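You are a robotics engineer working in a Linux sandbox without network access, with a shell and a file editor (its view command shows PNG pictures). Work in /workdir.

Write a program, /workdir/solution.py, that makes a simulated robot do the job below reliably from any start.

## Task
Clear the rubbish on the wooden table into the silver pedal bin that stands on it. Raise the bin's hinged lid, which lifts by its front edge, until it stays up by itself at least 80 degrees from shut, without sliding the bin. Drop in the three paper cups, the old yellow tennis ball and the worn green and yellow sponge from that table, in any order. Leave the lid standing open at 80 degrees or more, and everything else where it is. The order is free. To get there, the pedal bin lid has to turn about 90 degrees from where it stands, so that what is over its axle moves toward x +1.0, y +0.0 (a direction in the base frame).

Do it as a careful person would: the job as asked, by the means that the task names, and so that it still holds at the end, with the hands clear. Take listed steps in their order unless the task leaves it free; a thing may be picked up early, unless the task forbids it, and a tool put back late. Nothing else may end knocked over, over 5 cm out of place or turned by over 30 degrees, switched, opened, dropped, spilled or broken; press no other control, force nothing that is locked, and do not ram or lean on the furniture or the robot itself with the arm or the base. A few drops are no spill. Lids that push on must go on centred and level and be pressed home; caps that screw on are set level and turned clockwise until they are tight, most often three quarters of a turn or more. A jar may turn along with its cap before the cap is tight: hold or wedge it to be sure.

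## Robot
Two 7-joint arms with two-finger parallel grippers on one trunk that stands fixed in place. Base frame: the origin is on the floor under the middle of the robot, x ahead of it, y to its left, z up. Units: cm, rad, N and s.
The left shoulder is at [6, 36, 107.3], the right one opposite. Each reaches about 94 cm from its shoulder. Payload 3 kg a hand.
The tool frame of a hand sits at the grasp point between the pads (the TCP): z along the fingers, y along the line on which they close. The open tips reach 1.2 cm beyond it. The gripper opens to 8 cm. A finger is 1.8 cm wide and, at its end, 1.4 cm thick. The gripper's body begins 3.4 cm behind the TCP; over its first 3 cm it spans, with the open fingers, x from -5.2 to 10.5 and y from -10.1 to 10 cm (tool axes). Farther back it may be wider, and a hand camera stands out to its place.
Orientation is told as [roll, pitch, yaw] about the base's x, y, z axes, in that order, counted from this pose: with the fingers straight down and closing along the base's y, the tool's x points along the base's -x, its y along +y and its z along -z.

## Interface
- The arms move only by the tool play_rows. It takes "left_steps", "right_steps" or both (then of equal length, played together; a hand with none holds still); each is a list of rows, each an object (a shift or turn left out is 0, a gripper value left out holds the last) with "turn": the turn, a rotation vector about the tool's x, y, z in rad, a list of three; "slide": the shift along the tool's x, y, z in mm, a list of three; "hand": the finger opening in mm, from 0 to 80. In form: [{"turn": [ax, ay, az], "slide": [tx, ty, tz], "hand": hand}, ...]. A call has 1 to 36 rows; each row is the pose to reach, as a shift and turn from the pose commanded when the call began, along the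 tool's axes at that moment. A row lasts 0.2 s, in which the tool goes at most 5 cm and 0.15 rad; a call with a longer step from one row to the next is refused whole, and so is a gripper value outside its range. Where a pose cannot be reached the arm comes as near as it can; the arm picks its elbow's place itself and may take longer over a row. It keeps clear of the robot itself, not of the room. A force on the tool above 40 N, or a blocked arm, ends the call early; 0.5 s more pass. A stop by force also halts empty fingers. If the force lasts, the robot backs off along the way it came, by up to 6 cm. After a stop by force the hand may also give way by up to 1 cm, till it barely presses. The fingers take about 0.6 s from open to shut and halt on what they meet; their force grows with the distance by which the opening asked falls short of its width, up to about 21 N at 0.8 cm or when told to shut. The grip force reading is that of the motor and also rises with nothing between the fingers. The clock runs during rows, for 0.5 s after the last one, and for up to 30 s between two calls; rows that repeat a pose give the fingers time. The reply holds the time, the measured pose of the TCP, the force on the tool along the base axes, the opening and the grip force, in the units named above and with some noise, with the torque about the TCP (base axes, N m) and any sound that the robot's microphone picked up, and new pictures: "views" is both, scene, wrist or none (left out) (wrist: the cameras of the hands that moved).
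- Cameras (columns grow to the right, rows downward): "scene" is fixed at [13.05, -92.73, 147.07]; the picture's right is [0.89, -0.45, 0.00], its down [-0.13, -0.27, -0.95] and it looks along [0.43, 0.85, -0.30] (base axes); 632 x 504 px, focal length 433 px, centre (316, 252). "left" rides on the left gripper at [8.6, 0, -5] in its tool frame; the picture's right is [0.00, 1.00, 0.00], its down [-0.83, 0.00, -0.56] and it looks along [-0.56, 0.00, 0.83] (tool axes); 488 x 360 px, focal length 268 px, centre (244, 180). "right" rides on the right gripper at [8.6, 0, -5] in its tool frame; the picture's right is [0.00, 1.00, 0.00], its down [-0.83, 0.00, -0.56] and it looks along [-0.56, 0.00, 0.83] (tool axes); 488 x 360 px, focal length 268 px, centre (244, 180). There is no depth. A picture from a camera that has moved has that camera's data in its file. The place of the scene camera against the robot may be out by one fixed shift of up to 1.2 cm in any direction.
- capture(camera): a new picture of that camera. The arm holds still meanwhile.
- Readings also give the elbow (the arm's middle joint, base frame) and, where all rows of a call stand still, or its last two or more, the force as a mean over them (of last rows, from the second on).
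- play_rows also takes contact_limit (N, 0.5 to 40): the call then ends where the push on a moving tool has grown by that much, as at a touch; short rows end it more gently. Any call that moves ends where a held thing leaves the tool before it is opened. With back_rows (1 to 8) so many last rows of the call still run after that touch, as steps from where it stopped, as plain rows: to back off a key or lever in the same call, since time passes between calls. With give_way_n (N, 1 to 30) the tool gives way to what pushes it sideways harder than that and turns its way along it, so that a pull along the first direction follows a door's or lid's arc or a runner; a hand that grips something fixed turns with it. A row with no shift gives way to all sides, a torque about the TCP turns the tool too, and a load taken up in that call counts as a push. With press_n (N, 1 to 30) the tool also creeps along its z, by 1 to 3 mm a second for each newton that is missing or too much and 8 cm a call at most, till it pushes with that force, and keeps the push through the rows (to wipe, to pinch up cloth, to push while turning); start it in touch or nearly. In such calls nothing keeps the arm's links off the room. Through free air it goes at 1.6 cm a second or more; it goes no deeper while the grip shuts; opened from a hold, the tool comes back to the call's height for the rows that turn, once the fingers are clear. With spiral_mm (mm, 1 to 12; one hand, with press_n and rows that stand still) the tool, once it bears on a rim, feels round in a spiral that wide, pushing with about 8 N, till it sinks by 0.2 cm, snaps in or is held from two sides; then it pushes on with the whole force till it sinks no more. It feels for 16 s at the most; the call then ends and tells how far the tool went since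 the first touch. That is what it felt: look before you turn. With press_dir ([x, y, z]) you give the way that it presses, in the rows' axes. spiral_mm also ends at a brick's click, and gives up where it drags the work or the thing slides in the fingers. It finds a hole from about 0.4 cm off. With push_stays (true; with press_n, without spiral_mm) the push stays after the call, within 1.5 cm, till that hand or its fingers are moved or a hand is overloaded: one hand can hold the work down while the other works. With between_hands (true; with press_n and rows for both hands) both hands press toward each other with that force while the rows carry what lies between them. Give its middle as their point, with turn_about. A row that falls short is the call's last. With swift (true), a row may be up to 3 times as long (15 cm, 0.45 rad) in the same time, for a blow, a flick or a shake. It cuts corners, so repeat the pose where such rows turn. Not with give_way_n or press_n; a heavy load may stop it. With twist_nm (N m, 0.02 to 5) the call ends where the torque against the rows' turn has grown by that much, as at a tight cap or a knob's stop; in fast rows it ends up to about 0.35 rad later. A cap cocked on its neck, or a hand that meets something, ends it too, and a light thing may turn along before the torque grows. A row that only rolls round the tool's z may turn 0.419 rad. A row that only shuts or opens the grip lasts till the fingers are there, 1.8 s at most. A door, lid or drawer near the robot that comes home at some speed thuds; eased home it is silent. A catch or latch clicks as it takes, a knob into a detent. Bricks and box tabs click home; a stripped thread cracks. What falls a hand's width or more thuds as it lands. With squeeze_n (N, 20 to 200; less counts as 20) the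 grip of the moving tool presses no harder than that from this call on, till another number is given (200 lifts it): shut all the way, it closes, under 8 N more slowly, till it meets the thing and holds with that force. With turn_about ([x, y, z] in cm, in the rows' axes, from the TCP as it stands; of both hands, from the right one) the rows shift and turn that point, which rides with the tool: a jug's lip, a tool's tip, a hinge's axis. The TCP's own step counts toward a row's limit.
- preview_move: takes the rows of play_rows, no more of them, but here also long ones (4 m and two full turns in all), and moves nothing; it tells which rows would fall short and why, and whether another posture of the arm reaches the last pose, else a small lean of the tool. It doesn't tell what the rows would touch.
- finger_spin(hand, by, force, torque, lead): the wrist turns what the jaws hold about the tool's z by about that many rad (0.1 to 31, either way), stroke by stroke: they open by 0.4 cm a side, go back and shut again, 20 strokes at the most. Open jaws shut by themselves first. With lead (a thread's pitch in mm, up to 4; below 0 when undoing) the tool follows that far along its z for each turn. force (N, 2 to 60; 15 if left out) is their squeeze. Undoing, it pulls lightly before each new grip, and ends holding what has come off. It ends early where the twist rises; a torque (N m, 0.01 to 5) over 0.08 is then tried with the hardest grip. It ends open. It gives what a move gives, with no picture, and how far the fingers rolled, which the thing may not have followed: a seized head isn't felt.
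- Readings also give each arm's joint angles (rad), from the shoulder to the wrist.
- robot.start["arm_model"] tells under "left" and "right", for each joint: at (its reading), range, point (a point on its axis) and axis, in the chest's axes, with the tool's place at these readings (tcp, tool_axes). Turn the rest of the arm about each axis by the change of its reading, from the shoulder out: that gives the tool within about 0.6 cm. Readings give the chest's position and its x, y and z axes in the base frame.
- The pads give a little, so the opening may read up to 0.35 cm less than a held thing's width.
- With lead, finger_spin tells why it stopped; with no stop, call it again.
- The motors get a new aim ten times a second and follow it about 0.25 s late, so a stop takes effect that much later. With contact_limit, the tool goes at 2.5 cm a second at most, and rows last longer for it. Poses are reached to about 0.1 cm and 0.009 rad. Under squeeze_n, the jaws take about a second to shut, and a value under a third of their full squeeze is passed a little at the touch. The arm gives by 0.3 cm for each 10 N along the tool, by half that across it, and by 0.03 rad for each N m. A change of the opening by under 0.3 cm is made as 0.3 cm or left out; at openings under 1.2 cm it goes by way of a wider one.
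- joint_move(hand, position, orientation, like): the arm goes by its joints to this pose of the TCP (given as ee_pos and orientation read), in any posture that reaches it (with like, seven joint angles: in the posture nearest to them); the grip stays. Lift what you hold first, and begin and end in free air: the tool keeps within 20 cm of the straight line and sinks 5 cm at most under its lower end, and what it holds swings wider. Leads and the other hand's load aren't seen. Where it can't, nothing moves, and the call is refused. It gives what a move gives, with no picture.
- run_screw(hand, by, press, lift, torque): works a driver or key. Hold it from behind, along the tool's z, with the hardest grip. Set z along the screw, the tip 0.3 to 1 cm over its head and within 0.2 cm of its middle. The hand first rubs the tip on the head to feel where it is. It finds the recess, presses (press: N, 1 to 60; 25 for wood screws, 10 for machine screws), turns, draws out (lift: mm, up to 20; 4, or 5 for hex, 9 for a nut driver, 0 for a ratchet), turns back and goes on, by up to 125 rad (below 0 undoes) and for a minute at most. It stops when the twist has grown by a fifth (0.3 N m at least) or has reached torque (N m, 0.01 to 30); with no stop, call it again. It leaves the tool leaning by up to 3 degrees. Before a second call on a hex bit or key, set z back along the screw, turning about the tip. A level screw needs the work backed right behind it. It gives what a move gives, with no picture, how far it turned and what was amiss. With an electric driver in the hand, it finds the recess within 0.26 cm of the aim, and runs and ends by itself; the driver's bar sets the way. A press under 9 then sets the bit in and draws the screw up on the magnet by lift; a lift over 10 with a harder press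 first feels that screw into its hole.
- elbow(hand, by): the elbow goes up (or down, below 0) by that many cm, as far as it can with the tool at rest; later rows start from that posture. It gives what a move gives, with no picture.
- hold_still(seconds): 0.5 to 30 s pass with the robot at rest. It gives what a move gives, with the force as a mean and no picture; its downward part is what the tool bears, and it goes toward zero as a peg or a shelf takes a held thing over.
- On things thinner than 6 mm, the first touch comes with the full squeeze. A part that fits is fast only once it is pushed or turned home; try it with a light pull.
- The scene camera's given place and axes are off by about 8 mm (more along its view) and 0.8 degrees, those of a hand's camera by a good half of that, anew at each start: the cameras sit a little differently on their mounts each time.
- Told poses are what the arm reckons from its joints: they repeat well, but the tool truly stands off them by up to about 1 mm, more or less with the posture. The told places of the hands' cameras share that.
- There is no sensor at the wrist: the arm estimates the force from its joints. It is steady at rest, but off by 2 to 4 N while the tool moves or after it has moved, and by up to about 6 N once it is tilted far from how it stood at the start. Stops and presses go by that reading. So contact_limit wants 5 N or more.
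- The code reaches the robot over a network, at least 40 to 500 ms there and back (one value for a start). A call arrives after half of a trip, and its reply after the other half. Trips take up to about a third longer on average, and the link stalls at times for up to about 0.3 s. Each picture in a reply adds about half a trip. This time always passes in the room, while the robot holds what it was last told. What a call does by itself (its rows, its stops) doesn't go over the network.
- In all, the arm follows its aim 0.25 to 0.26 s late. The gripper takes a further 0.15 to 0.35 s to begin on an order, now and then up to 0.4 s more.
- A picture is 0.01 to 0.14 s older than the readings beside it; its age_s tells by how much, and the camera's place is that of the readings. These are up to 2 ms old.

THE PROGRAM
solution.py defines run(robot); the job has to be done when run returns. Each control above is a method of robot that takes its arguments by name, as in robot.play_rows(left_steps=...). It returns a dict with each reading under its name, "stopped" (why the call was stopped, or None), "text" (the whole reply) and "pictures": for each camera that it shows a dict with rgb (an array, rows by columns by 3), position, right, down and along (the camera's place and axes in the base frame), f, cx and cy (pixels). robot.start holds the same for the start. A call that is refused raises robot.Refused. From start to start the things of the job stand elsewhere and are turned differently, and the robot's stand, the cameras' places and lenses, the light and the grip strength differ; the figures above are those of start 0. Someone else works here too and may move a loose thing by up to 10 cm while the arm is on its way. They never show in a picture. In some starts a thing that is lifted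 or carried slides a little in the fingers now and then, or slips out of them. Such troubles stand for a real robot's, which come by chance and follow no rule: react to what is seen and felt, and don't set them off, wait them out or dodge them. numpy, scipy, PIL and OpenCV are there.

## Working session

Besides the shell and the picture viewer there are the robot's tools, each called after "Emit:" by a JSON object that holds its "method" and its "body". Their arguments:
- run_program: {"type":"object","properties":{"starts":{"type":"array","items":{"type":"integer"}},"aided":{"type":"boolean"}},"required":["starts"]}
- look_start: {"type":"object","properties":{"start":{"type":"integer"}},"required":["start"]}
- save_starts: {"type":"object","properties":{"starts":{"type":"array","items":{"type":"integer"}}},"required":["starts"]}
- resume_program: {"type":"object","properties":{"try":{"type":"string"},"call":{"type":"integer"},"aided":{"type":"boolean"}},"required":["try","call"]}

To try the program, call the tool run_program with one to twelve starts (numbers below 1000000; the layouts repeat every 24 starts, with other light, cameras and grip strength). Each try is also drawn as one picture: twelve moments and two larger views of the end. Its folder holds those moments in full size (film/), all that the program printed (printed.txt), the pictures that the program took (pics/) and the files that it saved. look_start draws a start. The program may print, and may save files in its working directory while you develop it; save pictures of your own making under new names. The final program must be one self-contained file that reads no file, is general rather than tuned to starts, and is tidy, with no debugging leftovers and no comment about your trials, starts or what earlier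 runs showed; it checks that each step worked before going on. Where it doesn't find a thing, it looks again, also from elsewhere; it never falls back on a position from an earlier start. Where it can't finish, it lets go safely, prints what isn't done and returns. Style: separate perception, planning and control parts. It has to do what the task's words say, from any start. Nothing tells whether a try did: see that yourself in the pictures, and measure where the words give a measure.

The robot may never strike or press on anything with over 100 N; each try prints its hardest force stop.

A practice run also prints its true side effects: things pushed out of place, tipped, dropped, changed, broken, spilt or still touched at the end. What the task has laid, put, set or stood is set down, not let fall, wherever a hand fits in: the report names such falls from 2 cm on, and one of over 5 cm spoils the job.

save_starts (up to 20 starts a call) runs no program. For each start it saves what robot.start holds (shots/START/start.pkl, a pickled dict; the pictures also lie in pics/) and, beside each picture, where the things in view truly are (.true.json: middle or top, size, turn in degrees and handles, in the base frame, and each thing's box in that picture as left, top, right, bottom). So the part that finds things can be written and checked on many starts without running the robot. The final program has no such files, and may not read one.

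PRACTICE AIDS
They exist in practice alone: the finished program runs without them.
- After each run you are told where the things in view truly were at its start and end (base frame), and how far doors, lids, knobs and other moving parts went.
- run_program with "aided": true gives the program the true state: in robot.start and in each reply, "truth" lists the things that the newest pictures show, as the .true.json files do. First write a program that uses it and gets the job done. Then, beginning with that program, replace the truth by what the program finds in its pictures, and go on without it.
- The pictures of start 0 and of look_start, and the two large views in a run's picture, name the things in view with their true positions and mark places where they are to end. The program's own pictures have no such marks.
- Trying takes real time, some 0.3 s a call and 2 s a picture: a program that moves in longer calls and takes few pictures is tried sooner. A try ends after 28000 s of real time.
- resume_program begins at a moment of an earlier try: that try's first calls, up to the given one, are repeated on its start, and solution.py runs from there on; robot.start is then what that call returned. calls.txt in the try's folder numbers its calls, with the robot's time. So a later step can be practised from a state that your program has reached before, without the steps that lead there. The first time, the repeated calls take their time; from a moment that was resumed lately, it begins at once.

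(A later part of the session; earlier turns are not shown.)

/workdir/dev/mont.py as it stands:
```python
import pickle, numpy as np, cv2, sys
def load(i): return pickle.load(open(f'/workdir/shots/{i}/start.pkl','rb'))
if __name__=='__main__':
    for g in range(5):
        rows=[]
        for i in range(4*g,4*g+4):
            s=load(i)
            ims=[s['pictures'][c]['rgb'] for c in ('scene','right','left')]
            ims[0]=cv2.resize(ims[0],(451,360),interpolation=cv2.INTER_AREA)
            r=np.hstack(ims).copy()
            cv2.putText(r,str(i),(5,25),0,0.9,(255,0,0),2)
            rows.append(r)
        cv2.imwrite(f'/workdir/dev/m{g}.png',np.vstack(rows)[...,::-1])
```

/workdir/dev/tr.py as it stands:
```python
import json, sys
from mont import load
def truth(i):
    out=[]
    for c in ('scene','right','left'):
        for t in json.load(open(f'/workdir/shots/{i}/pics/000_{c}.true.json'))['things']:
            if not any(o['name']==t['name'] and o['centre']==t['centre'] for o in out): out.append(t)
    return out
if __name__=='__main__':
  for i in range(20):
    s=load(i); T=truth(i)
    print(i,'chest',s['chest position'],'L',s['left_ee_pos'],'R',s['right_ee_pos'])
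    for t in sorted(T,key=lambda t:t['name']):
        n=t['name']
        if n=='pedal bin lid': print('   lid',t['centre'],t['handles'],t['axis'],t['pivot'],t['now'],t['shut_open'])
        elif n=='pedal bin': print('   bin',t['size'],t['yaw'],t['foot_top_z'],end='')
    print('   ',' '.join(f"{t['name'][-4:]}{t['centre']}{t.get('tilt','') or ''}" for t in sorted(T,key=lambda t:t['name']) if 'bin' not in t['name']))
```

View /workdir/dev/m2.png

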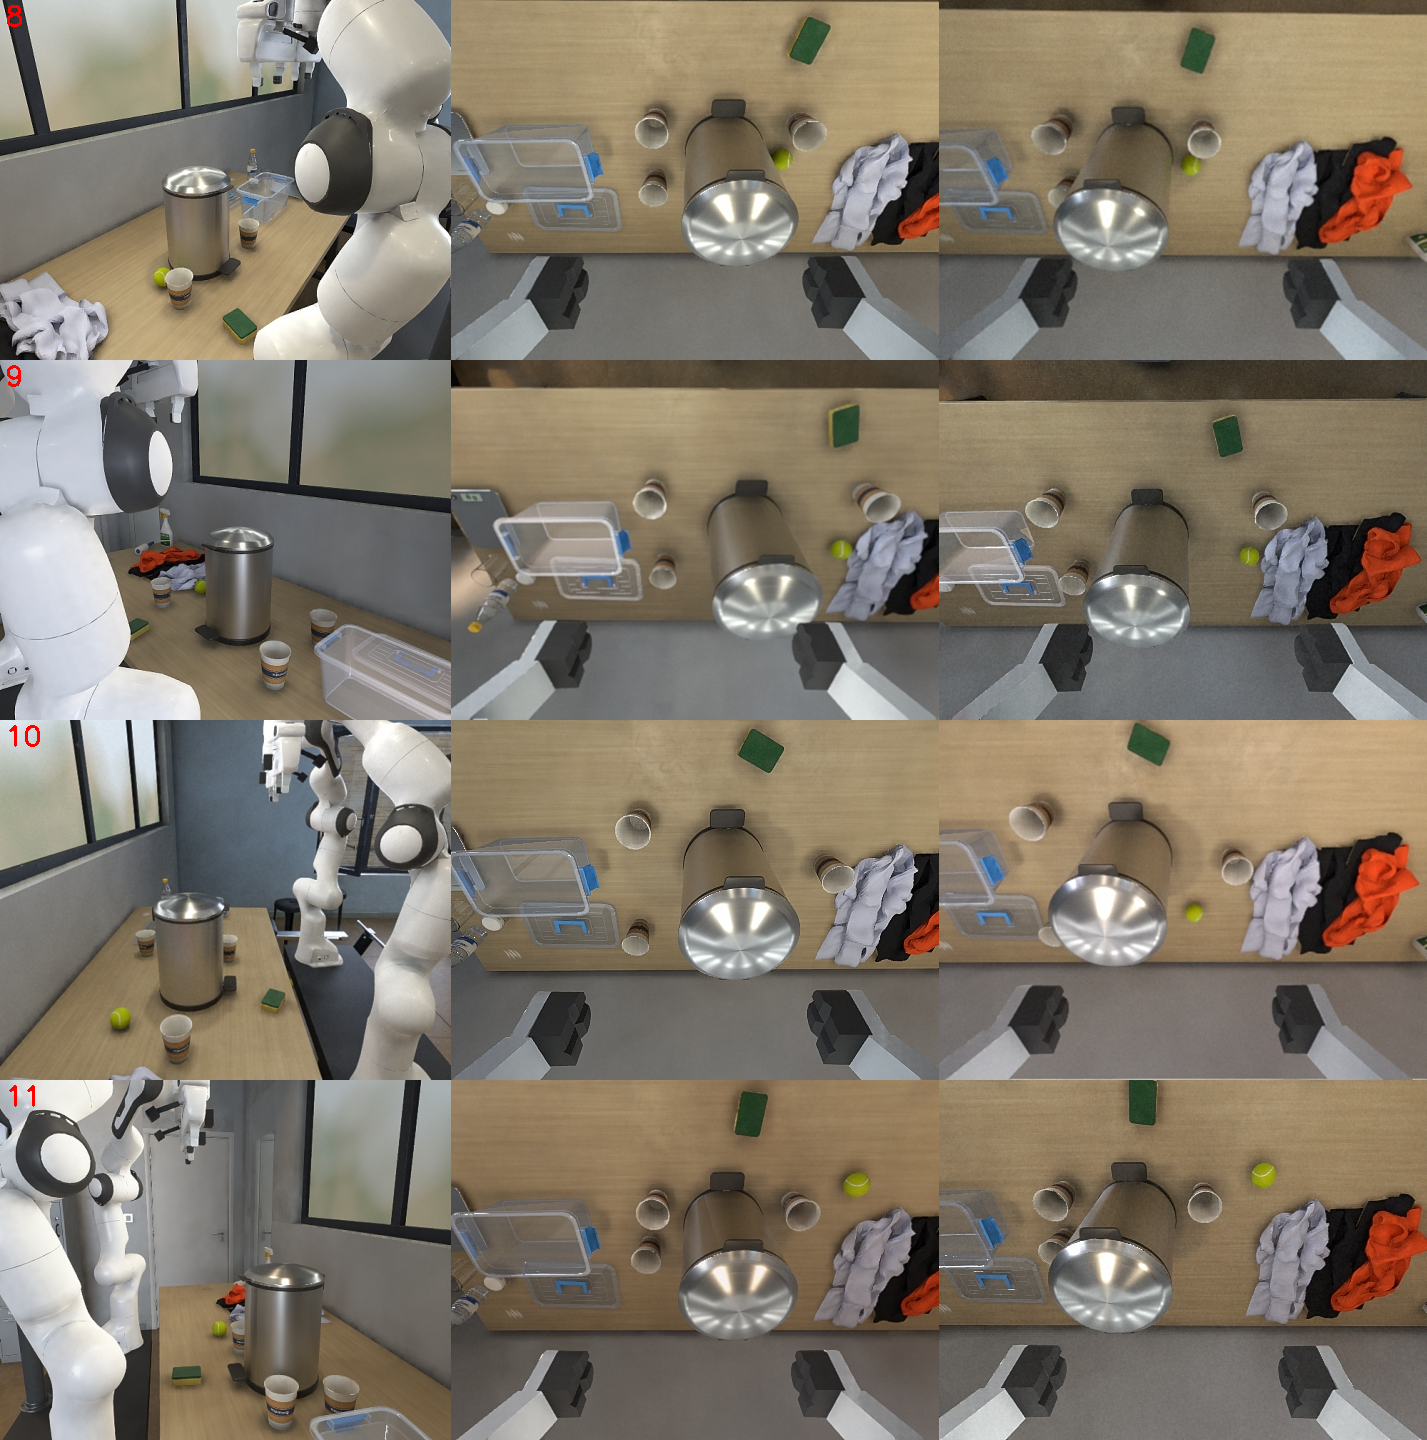

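View /workdir/dev/m3.png

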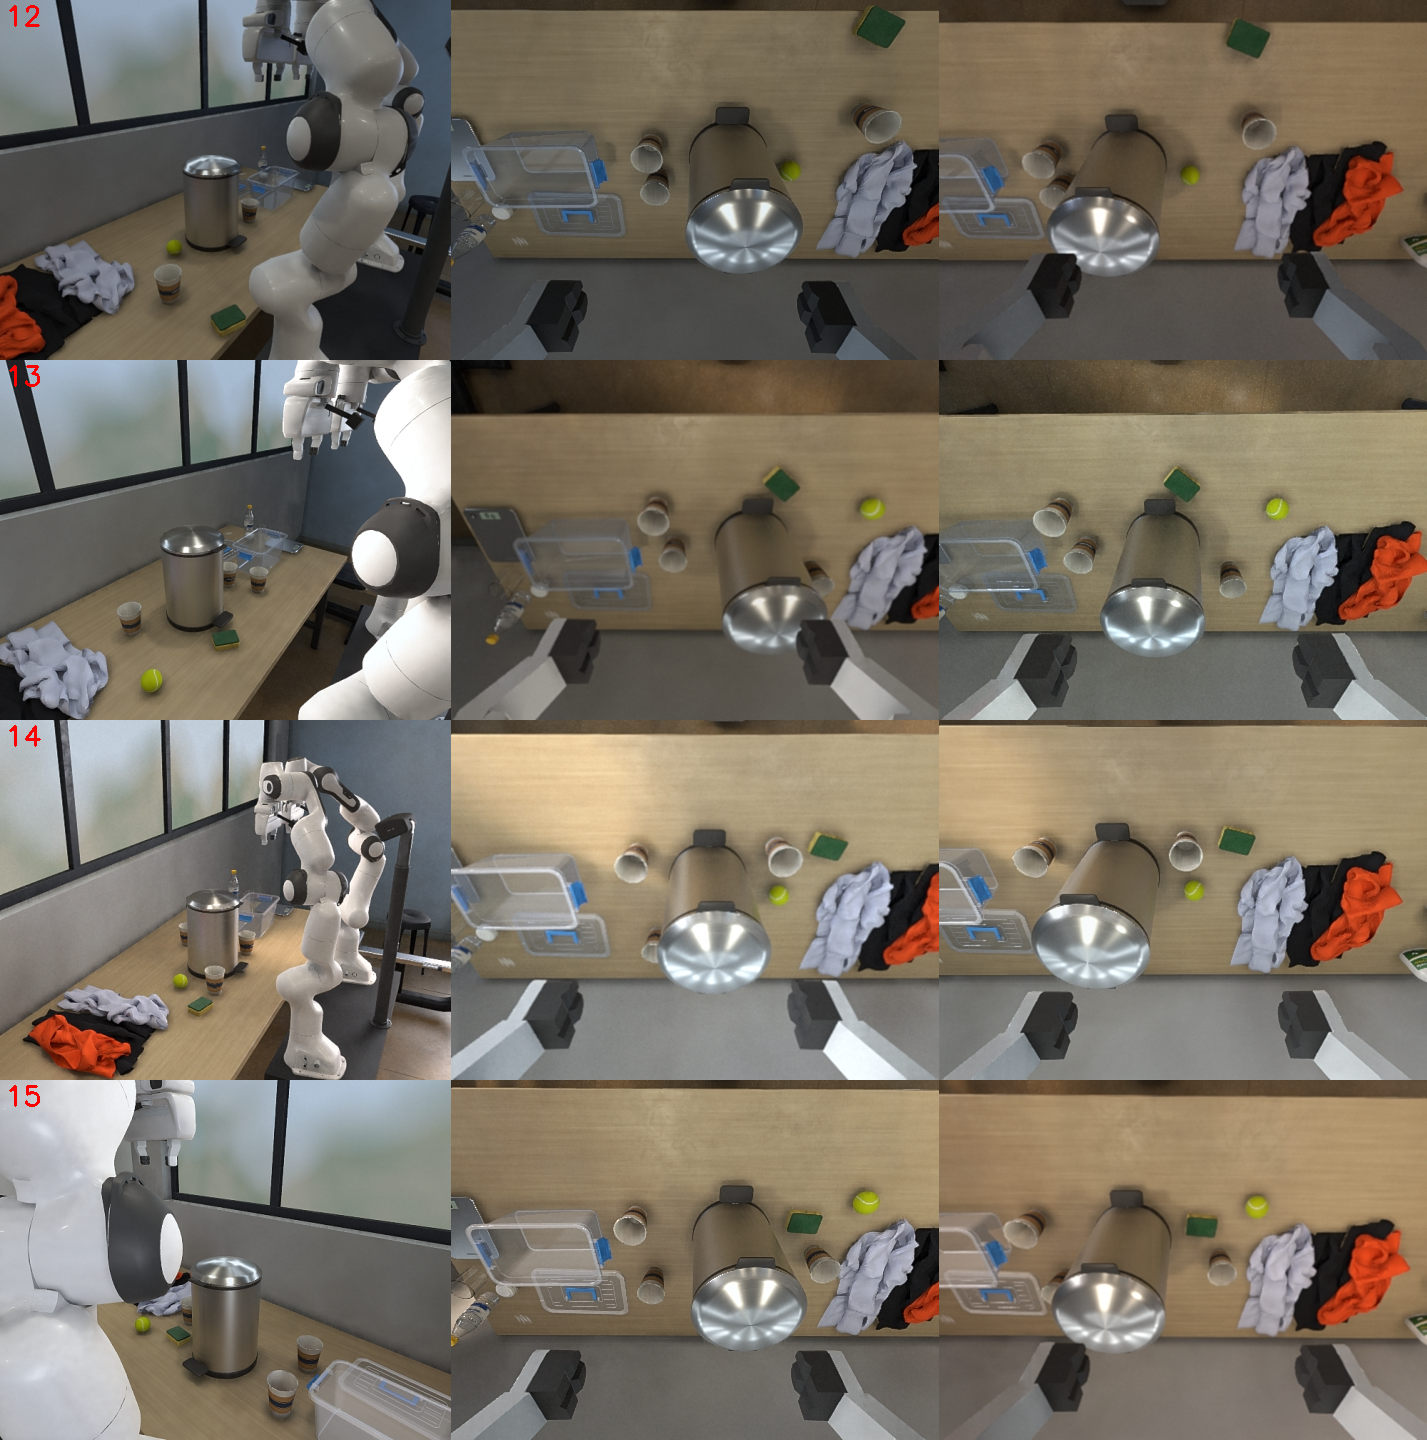

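```bash
cd /workdir/dev; cat > z.py <<'E'
from tr import *
import cv2, numpy as np
tiles=[]
for i,c in [(6,'scene'),(7,'scene'),(1,'scene'),(2,'right'),(7,'left'),(5,'scene')]:
    s=load(i); im=s['pictures'][c]['rgb']
    t=[t for t in json.load(open(f'/workdir/shots/{i}/pics/000_{c}.true.json'))['things'] if t['name']=='pedal bin lid'][0]
    b=t['box']; cx,cy=(b[0]+b[2])//2,(b[1]+b[3])//2
    cr=cv2.getRectSubPix(im,(150,130),(cx,cy))
    tiles.append(cv2.resize(cr,None,fx=3.4,fy=3.4,interpolation=cv2.INTER_CUBIC))
cv2.imwrite('z.png',np.vstack([np.hstack(tiles[:3]),np.hstack(tiles[3:])])[...,::-1])
for i in range(20):
    s=load(i); print(i,[ (c,round(p['f'],1),p['rgb'].shape[:2]) for c,p in s['pictures'].items()], s['pictures']['scene']['position'], np.round(s['pictures']['left']['position']-s['left_ee_pos'],2), s['pictures']['left']['along'])
E
python3 z.py
```

```text
0 [('scene', 433.0, (504, 632)), ('right', 268.3, (360, 488)), ('left', 268.3, (360, 488))] [ 13.05 -92.73 147.07] [-8.62  0.    5.08] [ 5.624e-01 -8.000e-04 -8.268e-01]
1 [('scene', 423.8, (504, 632)), ('right', 268.3, (360, 488)), ('left', 268.3, (360, 488))] [108.52 -68.82 158.81] [-8.66  0.04  5.04] [ 5.643e-01 -4.000e-04 -8.256e-01]
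2 [('scene', 396.3, (504, 632)), ('right', 268.3, (360, 488)), ('left', 268.3, (360, 488))] [  8.49  77.98 134.19] [-8.61  0.    5.1 ] [ 0.5614 -0.0016 -0.8275]
3 [('scene', 446.4, (504, 632)), ('right', 268.3, (360, 488)), ('left', 268.3, (360, 488))] [-10.02 -74.41 157.68] [-8.62  0.03  5.09] [ 0.563  -0.0015 -0.8265]
4 [('scene', 692.4, (504, 632)), ('right', 268.3, (360, 488)), ('left', 268.3, (360, 488))] [ 38.76 182.3  161.73] [-8.64 -0.01  5.08] [ 5.624e-01 -3.000e-04 -8.269e-01]
5 [('scene', 404.1, (504, 632)), ('right', 268.3, (360, 488)), ('left', 268.3, (360, 488))] [ 80.96  86.46 157.16] [-8.61 -0.02  5.11] [ 5.610e-01 -2.000e-04 -8.279e-01]
6 [('scene', 558.4, (504, 632)), ('right', 268.3, (360, 488)), ('left', 268.3, (360, 488))] [  71.48 -111.95  139.8 ] [-8.63  0.01  5.06] [ 0.5626 -0.0012 -0.8267]
7 [('scene', 363.4, (504, 632)), ('right', 268.3, (360, 488)), ('left', 268.3, (360, 488))] [ 75.86 -88.64 143.33] [-8.59 -0.02  5.1 ] [ 5.622e-01 -8.000e-04 -8.270e-01]
8 [('scene', 415.9, (504, 632)), ('right', 268.3, (360, 488)), ('left', 268.3, (360, 488))] [ -1.55  76.89 152.15] [-8.66 -0.02  5.09] [ 0.5614  0.001  -0.8276]
9 [('scene', 444.0, (504, 632)), ('right', 268.3, (360, 488)), ('left', 268.3, (360, 488))] [ -4.07 -73.55 142.38] [-8.6  -0.03  5.09] [ 0.5641 -0.001  -0.8257]
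10 [('scene', 420.1, (504, 632)), ('right', 268.3, (360, 488)), ('left', 268.3, (360, 488))] [ 45.64  94.81 149.01] [-8.61  0.01  5.09] [ 0.5616 -0.0015 -0.8274]
11 [('scene', 424.9, (504, 632)), ('right', 268.3, (360, 488)), ('left', 268.3, (360, 488))] [ 21.82 -94.3  134.65] [-8.62 -0.02  5.07] [ 5.625e-01 -4.000e-04 -8.268e-01]
12 [('scene', 398.7, (504, 632)), ('right', 268.3, (360, 488)), ('left', 268.3, (360, 488))] [-11.46  86.7  149.34] [-8.64  0.01  5.08] [ 5.642e-01 -6.000e-04 -8.256e-01]
13 [('scene', 391.6, (504, 632)), ('right', 268.3, (360, 488)), ('left', 268.3, (360, 488))] [  6.79  78.04 156.33] [-8.64  0.01  5.08] [ 0.5637 -0.0038 -0.826 ]
14 [('scene', 692.4, (504, 632)), ('right', 268.3, (360, 488)), ('left', 268.3, (360, 488))] [-28.98 185.42 192.67] [-8.62 -0.04  5.11] [ 5.623e-01 -1.000e-04 -8.269e-01]
15 [('scene', 413.9, (504, 632)), ('right', 268.3, (360, 488)), ('left', 268.3, (360, 488))] [ -4.89 -65.88 149.6 ] [-8.6   0.02  5.09] [ 0.5605 -0.     -0.8281]
16 [('scene', 423.9, (504, 632)), ('right', 268.3, (360, 488)), ('left', 268.3, (360, 488))] [  2.79 -86.79 142.07] [-8.63  0.01  5.08] [ 0.5599 -0.0027 -0.8286]
17 [('scene', 460.6, (504, 632)), ('right', 268.3, (360, 488)), ('left', 268.3, (360, 488))] [ -7.64  94.62 140.  ] [-8.6   0.01  5.12] [ 0.56   -0.0022 -0.8285]
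18 [('scene', 692.4, (504, 632)), ('right', 268.3, (360, 488)), ('left', 268.3, (360, 488))] [   9.91 -200.56  188.68] [-8.67 -0.02  5.06] [ 0.5634  0.     -0.8262]
19 [('scene', 561.5, (504, 632)), ('right', 268.3, (360, 488)), ('left', 268.3, (360, 488))] [ 92.61 119.13 153.36] [-8.64  0.02  5.08] [ 0.5629 -0.0029 -0.8265]
```

View /workdir/dev/z.png

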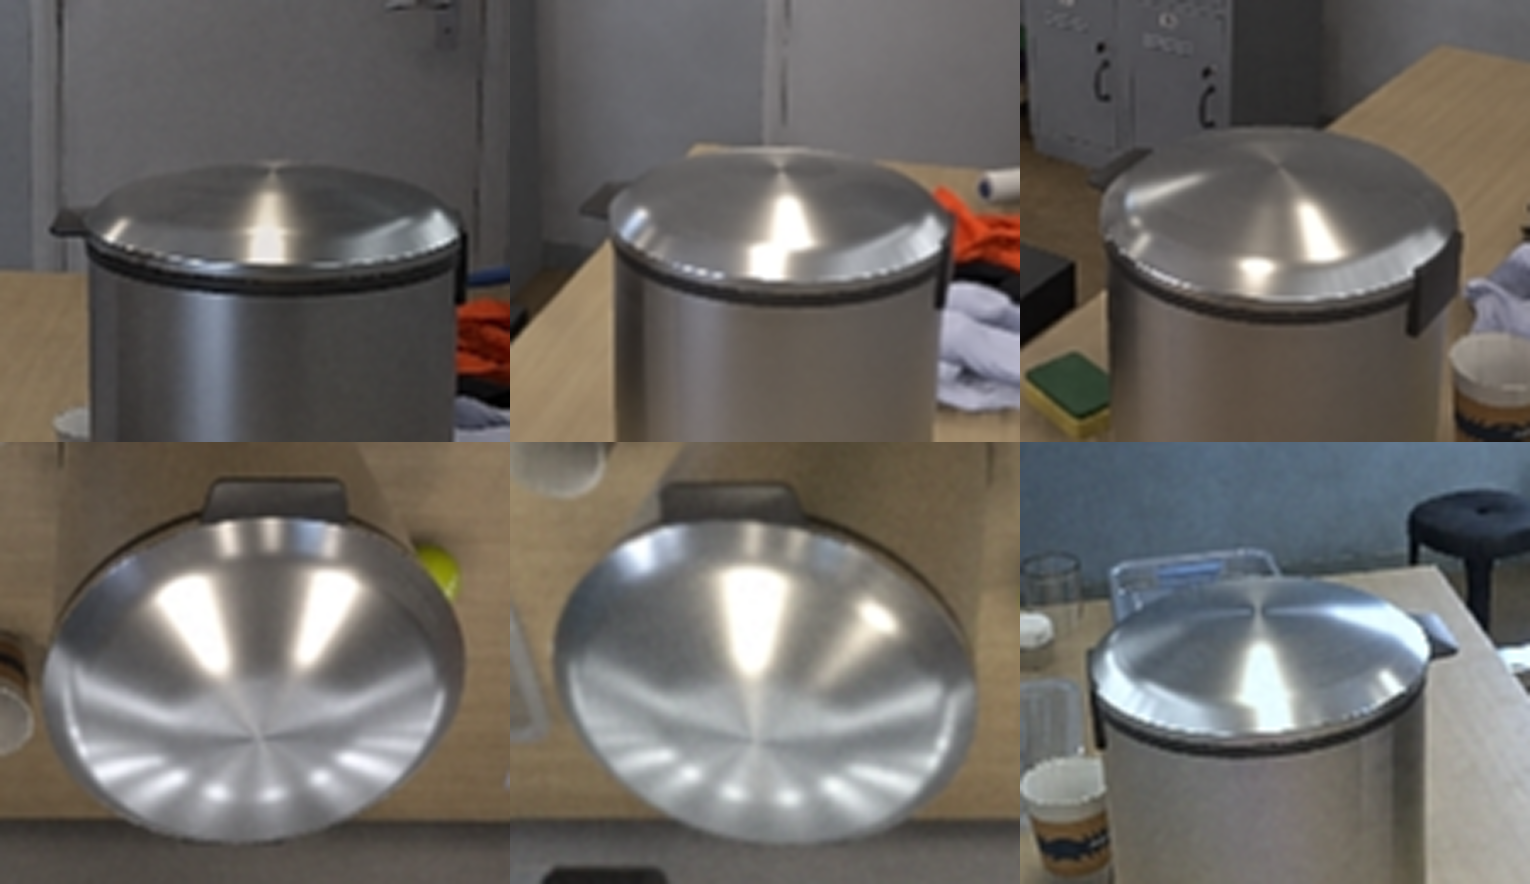

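```bash
cd /workdir/dev; cat > base.py <<'E'
import numpy as np, pickle
from scipy.spatial.transform import Rotation as Rot
R_DOWN=np.diag([-1.,1.,-1.])
def rot(v): return Rot.from_rotvec(v).as_matrix()
def rotvec(R): return Rot.from_matrix(R).as_rotvec()
def rpy(r,p,y): return Rot.from_euler('xyz',[r,p,y]).as_matrix()@R_DOWN
def unit(v): v=np.asarray(v,float); return v/np.linalg.norm(v)
def frame(z,x):
    z=unit(z); x=np.asarray(x,float); x=unit(x-z*(x@z)); return np.column_stack([x,np.cross(z,x),z])
class Ctl:
    def __init__(s,robot):
        s.r=robot; s.last=robot.start; s.log=[]
    def pose(s,h): return np.array(s.last[h+'_ee_pos']),rpy(*s.last[h+'_orientation'])
    def rows(s,h,poses,step=4.0,turn=0.12,hand=None):
        p0,R0=s.pose(h); p,R=p0,R0; out=[]
        for p1,R1 in poses:
            w=rotvec(R.T@R1); n=max(1,int(np.ceil(max(np.linalg.norm(p1-p)/step,np.linalg.norm(w)/turn))))
            for k in range(1,n+1): out.append((p+(p1-p)*k/n,R@rot(w*k/n)))
            p,R=np.asarray(p1,float),R1
        return out
    def enc(s,h,path,hand=None):
        p0,R0=s.pose(h)
        out=[{'slide':(10*R0.T@(p-p0)).tolist(),'turn':rotvec(R0.T@R).tolist()} for p,R in path]
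        if hand is not None:
            for o in out: o['hand']=hand
        return out
    def go(s,h,poses,step=4.0,turn=0.12,hand=None,views=None,chunk=18,**kw):
        path=s.rows(h,poses,step,turn)
        while path:
            part,path=path[:chunk],path[chunk:]
            k=dict(kw)
            if views and not path: k['views']=views
            q0=s.last[h+'_joint angles']
            s.last=s.r.play_rows(**{h+'_steps':s.enc(h,part,hand)},**k)
            s.log.append((h,q0,part,s.last[h+'_joint angles']))
            if s.last['stopped']: print('STOP',s.last['stopped']); break
        return s.last
    def grip(s,h,w,n=5,**kw):
        s.last=s.r.play_rows(**{h+'_steps':[{'hand':w}]*n},**kw); return s.last
    def show(s,h,tag=''):
        L=s.last; print(tag,'t',L['time_s'],L[h+'_ee_pos'],L[h+'_orientation'],'F',L[h+'_contact_force'],'w',L[h+'_width'],L[h+'_finger_force'],'q',L[h+'_joint angles'])
def find(rep,name): return [t for t in rep.get('truth',[]) if t['name']==name]
E
cat > e1.py <<'E'
def run(robot):
    c=Ctl(robot)
    print(type(robot.start['truth']), str(robot.start['truth'])[:300])
    lid=find(robot.start,'pedal bin lid')[0]
    piv=np.array(lid['pivot']); h='right' if piv[1]<0 else 'left'; o='left' if h=='right' else 'right'
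    sg=1 if h=='left' else -1
    c.go(o,[(np.array([30,-sg*45,135.]),rpy(0,0,0))],views='wrist'); c.show(o)
    az=np.arctan2(piv[1]-sg*36,piv[0]-6)
    z=np.array([np.cos(az),np.sin(az),0]); R=frame(z,[0,0,-1])
    def tip(th,r,below):
        return piv+r*np.array([-np.cos(th),0,np.sin(th)])-below*np.array([np.sin(th),0,np.cos(th)])+[0,sg*1.5,0]
    p=tip(0,26,2.2)-1.2*z
    path=c.rows(h,[(p-8*z+[0,0,14],R)])
    pv=robot.preview_move(**{h+'_steps':c.enc(h,path)}); print({k:v for k,v in pv.items() if k!='pictures'})
    c.go(h,[(p-8*z+[0,0,14],R)],hand=0,views='wrist'); c.show(h)
    c.go(h,[(p-8*z,R)],views='both'); c.show(h)
    c.go(h,[(p,R)],step=1,views='both'); c.show(h)
    prev=0
    for deg in (10,30,50,65,75,80,84,88):
        ths=np.radians(np.arange(prev+2,deg+1,2.0).tolist()+[deg]); prev=deg
        Rk=lambda th: frame(z+[0,0,0.3*np.sin(th)],[0,0,-1])
        c.go(h,[(tip(th,25.8,0.9)-1.2*Rk(th)[:,2],Rk(th)) for th in ths],views='scene'); c.show(h,deg)
        print('   ',[(t['now'],t['handles']) for t in find(c.last,'pedal bin lid')],[t['centre'] for t in find(c.last,'pedal bin')])
    p,R=c.pose(h)
    c.go(h,[(p-4*R[:,2],R)],step=1,views='both'); print([(t['now'],t['handles']) for t in find(c.last,'pedal bin lid')])
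    c.go(h,[(p-25*R[:,2]+[0,0,12],rpy(0,-0.3,az))],views='both'); print([(t['now'],t['handles']) for t in find(c.last,'pedal bin lid')])
    print(c.last['text'])
    pickle.dump(c.log,open('log.pkl','wb'))
E
cat base.py e1.py > ../solution.py
```

```text
(no output)
```

Emit:
{"method": "run_program", "body": {"starts": [6], "aided": true}}

```text
start 6: the program ran to its end; ended at 21 s after 15 calls; force stops 0; side effects: none; picture: runs/002_start6/film.png
truly, at the start (base frame, cm): pedal bin lid middle [69.9, 10.0, 112.3], turned to -0.0 degrees (shut 0.0, open 94.0); paper cup middle [61.2, -10.7, 81.6], turned 87.0 degrees; pedal bin middle [70.0, 10.0, 93.2], turned -90.0 degrees; paper cup middle [55.6, 40.3, 81.6], turned -175.0 degrees; paper cup middle [83.8, -9.9, 81.6], turned 150.0 degrees; tennis ball middle [84.0, 29.1, 79.3], turned 72.0 degrees; sponge middle [38.9, 24.5, 77.6]
truly, at the end (base frame, cm): pedal bin lid middle [69.9, 10.0, 112.3], turned to -0.0 degrees (shut 0.0, open 94.0); paper cup middle [61.2, -10.7, 81.6], turned 87.0 degrees; pedal bin middle [70.0, 10.0, 93.2], turned -90.0 degrees; paper cup middle [55.6, 40.3, 81.6], turned -175.0 degrees; paper cup middle [83.8, -9.9, 81.6], turned 150.0 degrees; tennis ball middle [84.0, 29.1, 79.3], turned 72.0 degrees; sponge middle [38.9, 24.5, 77.6]
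truly, parts that move: pedal bin lid turns from 0 (shut) to 94 (open) degrees: -0 at the start, -0 to -0 on the way, -0 at the end; pedal turns from 0 (shut) to 6 (open) degrees: -0 at the start, -0 to -0 on the way, -0 at the end
 q [-0.684, -1.634, 1.414, 2.751, 2.855, 0.634, -1.367]
10 t 10.6 [47.79, 14.4, 113.83] [-0.504, -1.571, 0.176] F [-3.5, -1.0, 3.6] w 0.0 31.6 q [-0.684, -1.634, 1.414, 2.751, 2.855, 0.634, -1.367]
    [(-0.0, [[56.3, 10.0, 111.1]])] [[70.0, 10.0, 93.2]]
30 t 11.4 [47.89, 14.42, 113.82] [-0.455, -1.571, 0.128] F [-3.7, -1.6, 3.4] w 0.0 32.3 q [-0.688, -1.634, 1.415, 2.749, 2.857, 0.637, -1.368]
    [(-0.0, [[56.3, 10.0, 111.1]])] [[70.0, 10.0, 93.2]]
50 t 12.2 [47.88, 14.43, 113.82] [-0.49, -1.571, 0.163] F [-3.9, -1.4, 3.5] w 0.0 31.9 q [-0.688, -1.634, 1.415, 2.749, 2.857, 0.637, -1.368]
    [(-0.0, [[56.3, 10.0, 111.1]])] [[70.0, 10.0, 93.2]]
65 t 12.9 [47.88, 14.42, 113.83] [-0.492, -1.571, 0.163] F [-3.9, -1.4, 3.5] w 0.0 32.0 q [-0.688, -1.634, 1.415, 2.749, 2.857, 0.637, -1.368]
    [(-0.0, [[56.3, 10.0, 111.1]])] [[70.0, 10.0, 93.2]]
75 t 13.7 [47.88, 14.42, 113.83] [-0.492, -1.571, 0.163] F [-3.7, -1.6, 3.5] w 0.0 32.0 q [-0.688, -1.634, 1.415, 2.749, 2.857, 0.637, -1.368]
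    [(-0.0, [[56.3, 10.0, 111.1]])] [[70.0, 10.0, 93.2]]
80 t 14.5 [47.88, 14.43, 113.83] [-0.487, -1.571, 0.159] F [-3.6, -1.6, 3.3] w 0.0 31.7 q [-0.688, -1.634, 1.415, 2.749, 2.857, 0.637, -1.368]
    [(-0.0, [[56.3, 10.0, 111.1]])] [[70.0, 10.0, 93.2]]
84 t 15.3 [47.88, 14.43, 113.82] [-0.478, -1.571, 0.148] F [-3.7, -1.5, 3.5] w 0.0 31.7 q [-0.688, -1.634, 1.415, 2.749, 2.857, 0.637, -1.368]
    [(-0.0, [[56.3, 10.0, 111.1]])] [[70.0, 10.0, 93.2]]
88 t 16.1 [47.88, 14.43, 113.82] [-0.482, -1.571, 0.152] F [-3.8, -1.6, 3.4] w 0.0 31.6 q [-0.688, -1.634, 1.415, 2.749, 2.857, 0.637, -1.368]
    [(-0.0, [[56.3, 10.0, 111.1]])] [[70.0, 10.0, 93.2]]
[(-0.0, [[56.3, 10.0, 111.1]])]
[(-0.0, [[56.3, 10.0, 111.1]])]
time_s: 20.6
left_ee_pos: [24.2, 22.53, 125.73]
left_orientation: [0.0, -0.3, -0.321]
left_contact_force: [-2.5, -1.1, 2.0]
left_wrist_torque: [0.04, -0.43, 0.04]
left_width: 0.0
left_finger_force: 31.8
left_joint angles: [-0.126, -1.358, 0.311, 2.525, 0.401, 1.653, -0.239]
left_elbow: [-22.7, 29.79, 121.7]
right_ee_pos: [29.99, -45.01, 134.96]
right_orientation: [0.0, 0.0, 0.0]
right_contact_force: [1.0, -0.6, -0.9]
right_wrist_torque: [0.06, 0.01, 0.06]
right_width: 7.99
right_finger_force: 0.0
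right_joint angles: [0.586, -0.942, -0.384, 2.005, -0.342, 2.018, 0.201]
right_elbow: [-9.8, -50.2, 132.11]
left joints allow a turn about the tool's z of: [5.411, -2.793]
chest position: [0.0, -0.02, 107.31]
chest axes: [[1.0, 0.0, -0.0001], [0.0, 1.0, 0.0], [0.0001, 0.0, 1.0]]
```

```bash
cd /workdir; head -c 4500 runs/002_start6/printed.txt; ls runs/002_start6 runs/002_start6/*/ | head -60; cat runs/002_start6/calls.txt | head -8
```

```text
<class 'list'> [{'name': 'pedal bin lid', 'centre': [69.9, 10.0, 112.3], 'handles': [[56.3, 10.0, 111.1]], 'moves': 'turns', 'axis': [0.0, 1.0, 0.0], 'pivot': [82.5, 10.0, 110.9], 'now': -0.0, 'shut_open': [0.0, 94.0]}, {'name': 'paper cup', 'centre': [61.2, -10.7, 81.6], 'size': [9.0, 8.8, 11.2], 'yaw': 87.0, 'ti
 t 2.5 [29.96, -44.96, 135.0] [0.003, 0.002, 0.0] F [0.4, -0.1, -0.5] w 7.99 0.1 q [0.588, -0.942, -0.386, 2.005, -0.34, 2.019, 0.199]
{'stopped': None, 'text': 'every row is in reach', 'every row is in reach': '', 'truth': [{'name': 'pedal bin lid', 'centre': [69.9, 10.0, 112.3], 'handles': [[56.3, 10.0, 111.1]], 'moves': 'turns', 'axis': [0.0, 1.0, 0.0], 'pivot': [82.5, 10.0, 110.9], 'now': -0.0, 'shut_open': [0.0, 94.0]}, {'name': 'paper cup', 'centre': [61.2, -10.7, 81.6], 'size': [9.0, 8.8, 11.2], 'yaw': 87.0, 'tilt': 0, 'foot_top_z': [76.0, 87.2]}, {'name': 'pedal bin', 'centre': [70.0, 10.0, 93.2], 'size': [25.0, 25.0, 34.5], 'yaw': -90.0, 'tilt': 0, 'foot_top_z': [76.0, 110.5]}, {'name': 'paper cup', 'centre': [55.6, 40.3, 81.6], 'size': [9.0, 8.8, 11.2], 'yaw': -175.0, 'tilt': 0, 'foot_top_z': [76.0, 87.2]}, {'name': 'paper cup', 'centre': [83.8, -9.9, 81.6], 'size': [9.0, 8.8, 11.2], 'yaw': 150.0, 'tilt': 0, 'foot_top_z': [76.0, 87.2]}, {'name': 'tennis ball', 'centre': [84.0, 29.1, 79.3], 'size': [6.6, 6.6,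 6.6], 'yaw': 72.0, 'tilt': 0, 'foot_top_z': [76.0, 82.6]}, {'name': 'sponge', 'centre': [38.9, 24.5, 77.6], 'corners': [[39.0, 19.1, 76.3], [43.9, 26.6, 78.9], [38.8, 29.9, 76.3], [33.9, 22.4, 76.3]], 'top_z': 79.2}]}
 t 7.7 [47.78, 14.41, 122.72] [2.098, -1.567, -2.426] F [-2.7, -1.0, 3.6] w 0.0 31.5 q [-0.691, -1.466, 1.141, 2.665, 2.569, 0.593, -1.403]
 t 8.9 [47.76, 14.41, 113.8] [-1.892, -1.571, 1.564] F [-3.6, -1.0, 4.1] w 0.0 31.8 q [-0.682, -1.637, 1.417, 2.752, 2.861, 0.634, -1.367]
 t 9.7 [47.79, 14.39, 113.83] [-0.524, -1.571, 0.195] F [-3.6, -1.0, 3.7] w 0.0 31.6 q [-0.684, -1.634, 1.414, 2.751, 2.855, 0.634, -1.367]
10 t 10.6 [47.79, 14.4, 113.83] [-0.504, -1.571, 0.176] F [-3.5, -1.0, 3.6] w 0.0 31.6 q [-0.684, -1.634, 1.414, 2.751, 2.855, 0.634, -1.367]
    [(-0.0, [[56.3, 10.0, 111.1]])] [[70.0, 10.0, 93.2]]
30 t 11.4 [47.89, 14.42, 113.82] [-0.455, -1.571, 0.128] F [-3.7, -1.6, 3.4] w 0.0 32.3 q [-0.688, -1.634, 1.415, 2.749, 2.857, 0.637, -1.368]
    [(-0.0, [[56.3, 10.0, 111.1]])] [[70.0, 10.0, 93.2]]
50 t 12.2 [47.88, 14.43, 113.82] [-0.49, -1.571, 0.163] F [-3.9, -1.4, 3.5] w 0.0 31.9 q [-0.688, -1.634, 1.415, 2.749, 2.857, 0.637, -1.368]
    [(-0.0, [[56.3, 10.0, 111.1]])] [[70.0, 10.0, 93.2]]
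65 t 12.9 [47.88, 14.42, 113.83] [-0.492, -1.571, 0.163] F [-3.9, -1.4, 3.5] w 0.0 32.0 q [-0.688, -1.634, 1.415, 2.749, 2.857, 0.637, -1.368]
    [(-0.0, [[56.3, 10.0, 111.1]])] [[70.0, 10.0, 93.2]]
75 t 13.7 [47.88, 14.42, 113.83] [-0.492, -1.571, 0.163] F [-3.7, -1.6, 3.5] w 0.0 32.0 q [-0.688, -1.634, 1.415, 2.749, 2.857, 0.637, -1.368]
    [(-0.0, [[56.3, 10.0, 111.1]])] [[70.0, 10.0, 93.2]]
80 t 14.5 [47.88, 14.43, 113.83] [-0.487, -1.571, 0.159] F [-3.6, -1.6, 3.3] w 0.0 31.7 q [-0.688, -1.634, 1.415, 2.749, 2.857, 0.637, -1.368]
    [(-0.0, [[56.3, 10.0, 111.1]])] [[70.0, 10.0, 93.2]]
84 t 15.3 [47.88, 14.43, 113.82] [-0.478, -1.571, 0.148] F [-3.7, -1.5, 3.5] w 0.0 31.7 q [-0.688, -1.634, 1.415, 2.749, 2.857, 0.637, -1.368]
    [(-0.0, [[56.3, 10.0, 111.1]])] [[70.0, 10.0, 93.2]]
88 t 16.1 [47.88, 14.43, 113.82] [-0.482, -1.571, 0.152] F [-3.8, -1.6, 3.4] w 0.0 31.6 q [-0.688, -1.634, 1.415, 2.749, 2.857, 0.637, -1.368]
    [(-0.0, [[56.3, 10.0, 111.1]])] [[70.0, 10.0, 93.2]]
[(-0.0, [[56.3, 10.0, 111.1]])]
[(-0.0, [[56.3, 10.0, 111.1]])]
time_s: 20.6
left_ee_pos: [24.2, 22.53, 125.73]
left_orientation: [0.0, -0.3, -0.321]
left_contact_force: [-2.5, -1.1, 2.0]
left_wrist_torque: [0.04, -0.43, 0.04]
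left_width: 0.0
left_finger_force: 31.8
left_joint angles: [-0.126, -1.358, 0.311, 2.525, 0.401, 1.653, -0.239]
left_elbow: [-22.7, 29.79, 121.7]
right_ee_pos: [29.99, -45.01, 134.96]
right_orientation: [0.0, 0.0, 0.0]
right_contact_force: [1.0, -0.6, -0.9]
right_wrist_torque: [0.06, 0.01, 0.06]
right_width: 7.99
right_finger_force: 0.0
right_joint angles: [0.586, -0.942, -0.384, 2.005, -0.342, 2.018, 0.201]
right_elbow: [-9.8, -50.2, 132.11]
left joints allow a turn about the tool's z of: [5.411, -2.793]
chest position: [0.0, -0.02, 107.31]
chest axes: [[1.0, 0.0, -0.0001], [0.0, 1.0, 0.0], [0.0001, 0.0, 1.0]]
runs/002_start6:
calls.txt
film
film.png
log.pkl
pics
printed.txt
solution.py

runs/002_start6/film/:
00_0s.png
01_8s.png
02_10s.png
03_11s.png
04_11s.png
05_12s.png
06_14s.png
07_15s.png
08_15s.png
09_16s.png
10_21s.png
11_21s.png

runs/002_start6/pics/:
000_left.json
000_left.png
000_right.json
000_right.png
000_scene.json
000_scene.png
001_right.json
001_right.png
003_left.json
003_left.png
005_left.json
005_left.png
005_scene.json
005_scene.png
006_left.json
006_left.png
006_scene.json
006_scene.png
007_scene.json
007_scene.png
008_scene.json
008_scene.png
009_scene.json
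009_scene.png
010_scene.json
010_scene.png
011_scene.json
011_scene.png
012_scene.json
012_scene.png
013_scene.json
013_scene.png
014_scene.json
014_scene.png
015_left.json
015_left.png
1 2.5 s play_rows
2 2.6 s preview_move
3 7.7 s play_rows
4 8.9 s play_rows
5 9.7 s play_rows
6 10.6 s play_rows
7 11.4 s play_rows
8 12.2 s play_rows
```

View /workdir/runs/002_start6/film.png

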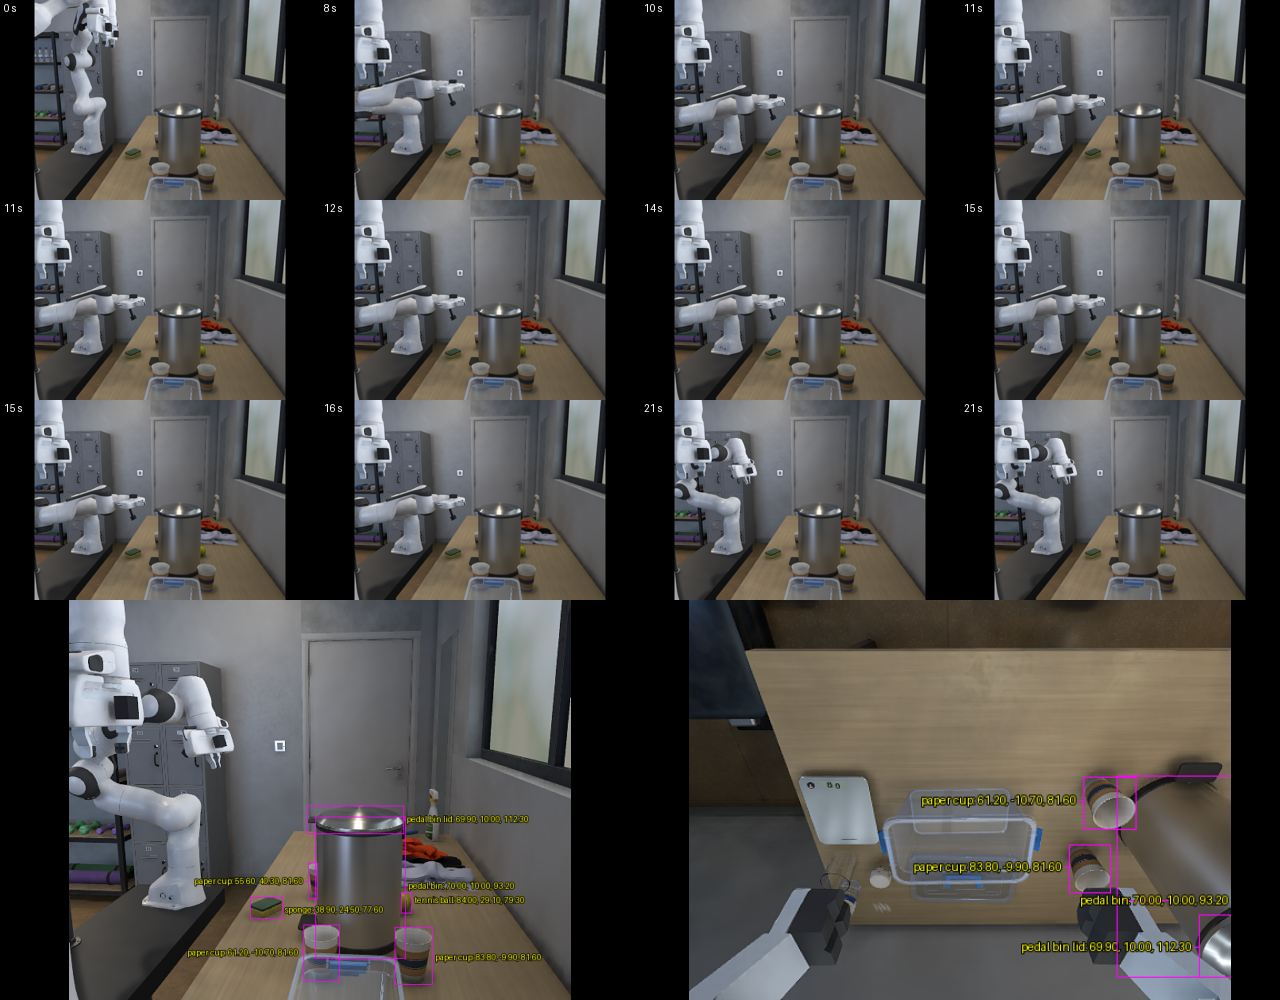

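```bash
cd /workdir/dev; cat > e2.py <<'E'
def brief(t): return '\n'.join(l for l in t.split('\n') if not l.startswith(('right_','chest','left_wrist','left_width','left_finger','left_contact')))
def run(robot):
    c=Ctl(robot); h='left'
    print(brief(robot.start['text']))
    p,R=c.pose(h)
    for d in ([8,-3,0],[0,0,-5],[0,0,10],[30,0,20],[70,0,20]):
        path=c.rows(h,[(p+d,R)])
        print(d,robot.preview_move(left_steps=c.enc(h,path))['text'])
    c.go(h,[(p+[4,-1,-5],R)],step=1); print(brief(c.last['text']))
    c.go(h,[(p+[3,0,6],R)]); print(brief(c.last['text']))
    print([m for m in dir(robot) if not m.startswith('_')])
    r=robot.capture(camera='left'); print(r.keys(), r['text'][:300])
E
cat base.py e2.py > ../solution.py
```

```text
(no output)
```

Emit:
{"method": "resume_program", "body": {"try": "002_start6", "call": 4}}

```text
start 6: the program ran to its end; ended at 11 s after 8 calls; force stops 0; side effects: none; picture: runs/003_start6/film.png
truly, at the start (base frame, cm): pedal bin lid middle [69.9, 10.0, 112.3], turned to -0.0 degrees (shut 0.0, open 94.0); paper cup middle [61.2, -10.7, 81.6], turned 87.0 degrees; pedal bin middle [70.0, 10.0, 93.2], turned -90.0 degrees; paper cup middle [55.6, 40.3, 81.6], turned -175.0 degrees; paper cup middle [83.8, -9.9, 81.6], turned 150.0 degrees; tennis ball middle [84.0, 29.1, 79.3], turned 72.0 degrees; sponge middle [38.9, 24.5, 77.6]
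truly, at the end (base frame, cm): pedal bin lid middle [69.9, 10.0, 112.3], turned to -0.0 degrees (shut 0.0, open 94.0); paper cup middle [61.2, -10.7, 81.6], turned 87.0 degrees; pedal bin middle [70.0, 10.0, 93.2], turned -90.0 degrees; paper cup middle [55.6, 40.3, 81.6], turned -175.0 degrees; paper cup middle [83.8, -9.9, 81.6], turned 150.0 degrees; tennis ball middle [84.0, 29.1, 79.3], turned 72.0 degrees; sponge middle [38.9, 24.5, 77.6]; pedal middle [55.0, 10.0, 79.9], turned to -0.0 degrees (shut 0.0, open 6.0)
truly, parts that move: pedal bin lid turns from 0 (shut) to 94 (open) degrees: -0 at the start, -0 to -0 on the way, -0 at the end; pedal turns from 0 (shut) to 6 (open) degrees: -0 at the start, -0 to -0 on the way, -0 at the end
time_s: 8.9
left_ee_pos: [47.75, 14.43, 113.78]
left_orientation: [-1.892, -1.571, 1.564]
left_joint angles: [-0.682, -1.637, 1.417, 2.752, 2.861, 0.634, -1.367]
left_elbow: [-13.41, 9.7, 106.5]
left hand out of reach, approached as far as the arm can: row 3 (row 3: the arm would meet the robot's body; short by 1.6 cm and 0.0 rad)
left joints allow a turn about the tool's z of: [0.0, -3.491]
[8, -3, 0] left hand would fall short: row 1, 2, 3 (row 1: the arm would meet the robot's body; short by 2.7 cm and 0.0 rad; another posture of the arm reaches the last pose)
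[0, 0, -5] left hand would fall short: row 1, 2 (row 1: the arm would meet the robot's body; short by 2.5 cm and 0.0 rad; another posture of the arm reaches the last pose)
[0, 0, 10] every row is in reach
[30, 0, 20] every row is in reach
[70, 0, 20] left hand would fall short: row 1, 2, 3, 4, 5, 6, 7, 8, 9, 10, 11, 12, 13, 14, 15, 16, 17, 18, 19 (row 1: the arm would meet the robot's body; short by 3.6 cm and 0.0 rad; no clear posture reaches the last pose from here)
time_s: 10.0
left_ee_pos: [47.78, 14.41, 113.81]
left_orientation: [-0.501, -1.571, 0.173]
left_joint angles: [-0.684, -1.634, 1.414, 2.751, 2.855, 0.634, -1.367]
left_elbow: [-13.41, 9.7, 106.61]
left hand out of reach, approached as far as the arm can: row 1 (row 1: the arm would meet the robot's body; short by 0.9 cm and 0.0 rad)
left joints allow a turn about the tool's z of: [0.0, -3.491]
time_s: 11.1
left_ee_pos: [50.77, 14.49, 119.8]
left_orientation: [-0.113, -1.569, -0.215]
left_joint angles: [-0.787, -1.443, 1.225, 2.634, 2.702, 0.642, -1.477]
left_elbow: [-10.39, 8.6, 114.12]
left joints allow a turn about the tool's z of: [2.443, -4.014]
['Refused', 'start']
dict_keys(['stopped', 'text', 'taken', 'pictures']) taken
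```

```bash
cd /workdir/dev; cat > e3.py <<'E'
def run(robot):
    c=Ctl(robot); rng=np.random.default_rng(1)
    for h,o,sg in (('left','right',1),('right','left',-1)):
        c.go(o,[(np.array([30,-sg*50,140.]),rpy(0,0,0))],chunk=4)
        for k in range(12):
            p=np.array([rng.uniform(30,65),sg*rng.uniform(15,55),rng.uniform(125,140)])
            if k%3==2: p=np.array([rng.uniform(35,50),sg*rng.uniform(35,50),rng.uniform(95,105)])
            R=rpy(rng.uniform(-.4,.4),rng.uniform(-.8,.1),rng.uniform(-1.2,1.2))
            c.go(h,[(p,R)],chunk=[1,4,12][k%3 if k<6 else 2],step=[4,2][k%2])
            print([l for l in c.last['text'].split('\n') if 'reach' in l])
            if k==7:
                c.show(h); c.grip(h,80,20); c.show(h)
    pickle.dump((robot.start['arm_model'],robot.start['chest position'],robot.start['chest axes'],c.log),open('log.pkl','wb'))
E
cat base.py e3.py > ../solution.py
```

```text
(no output)
```

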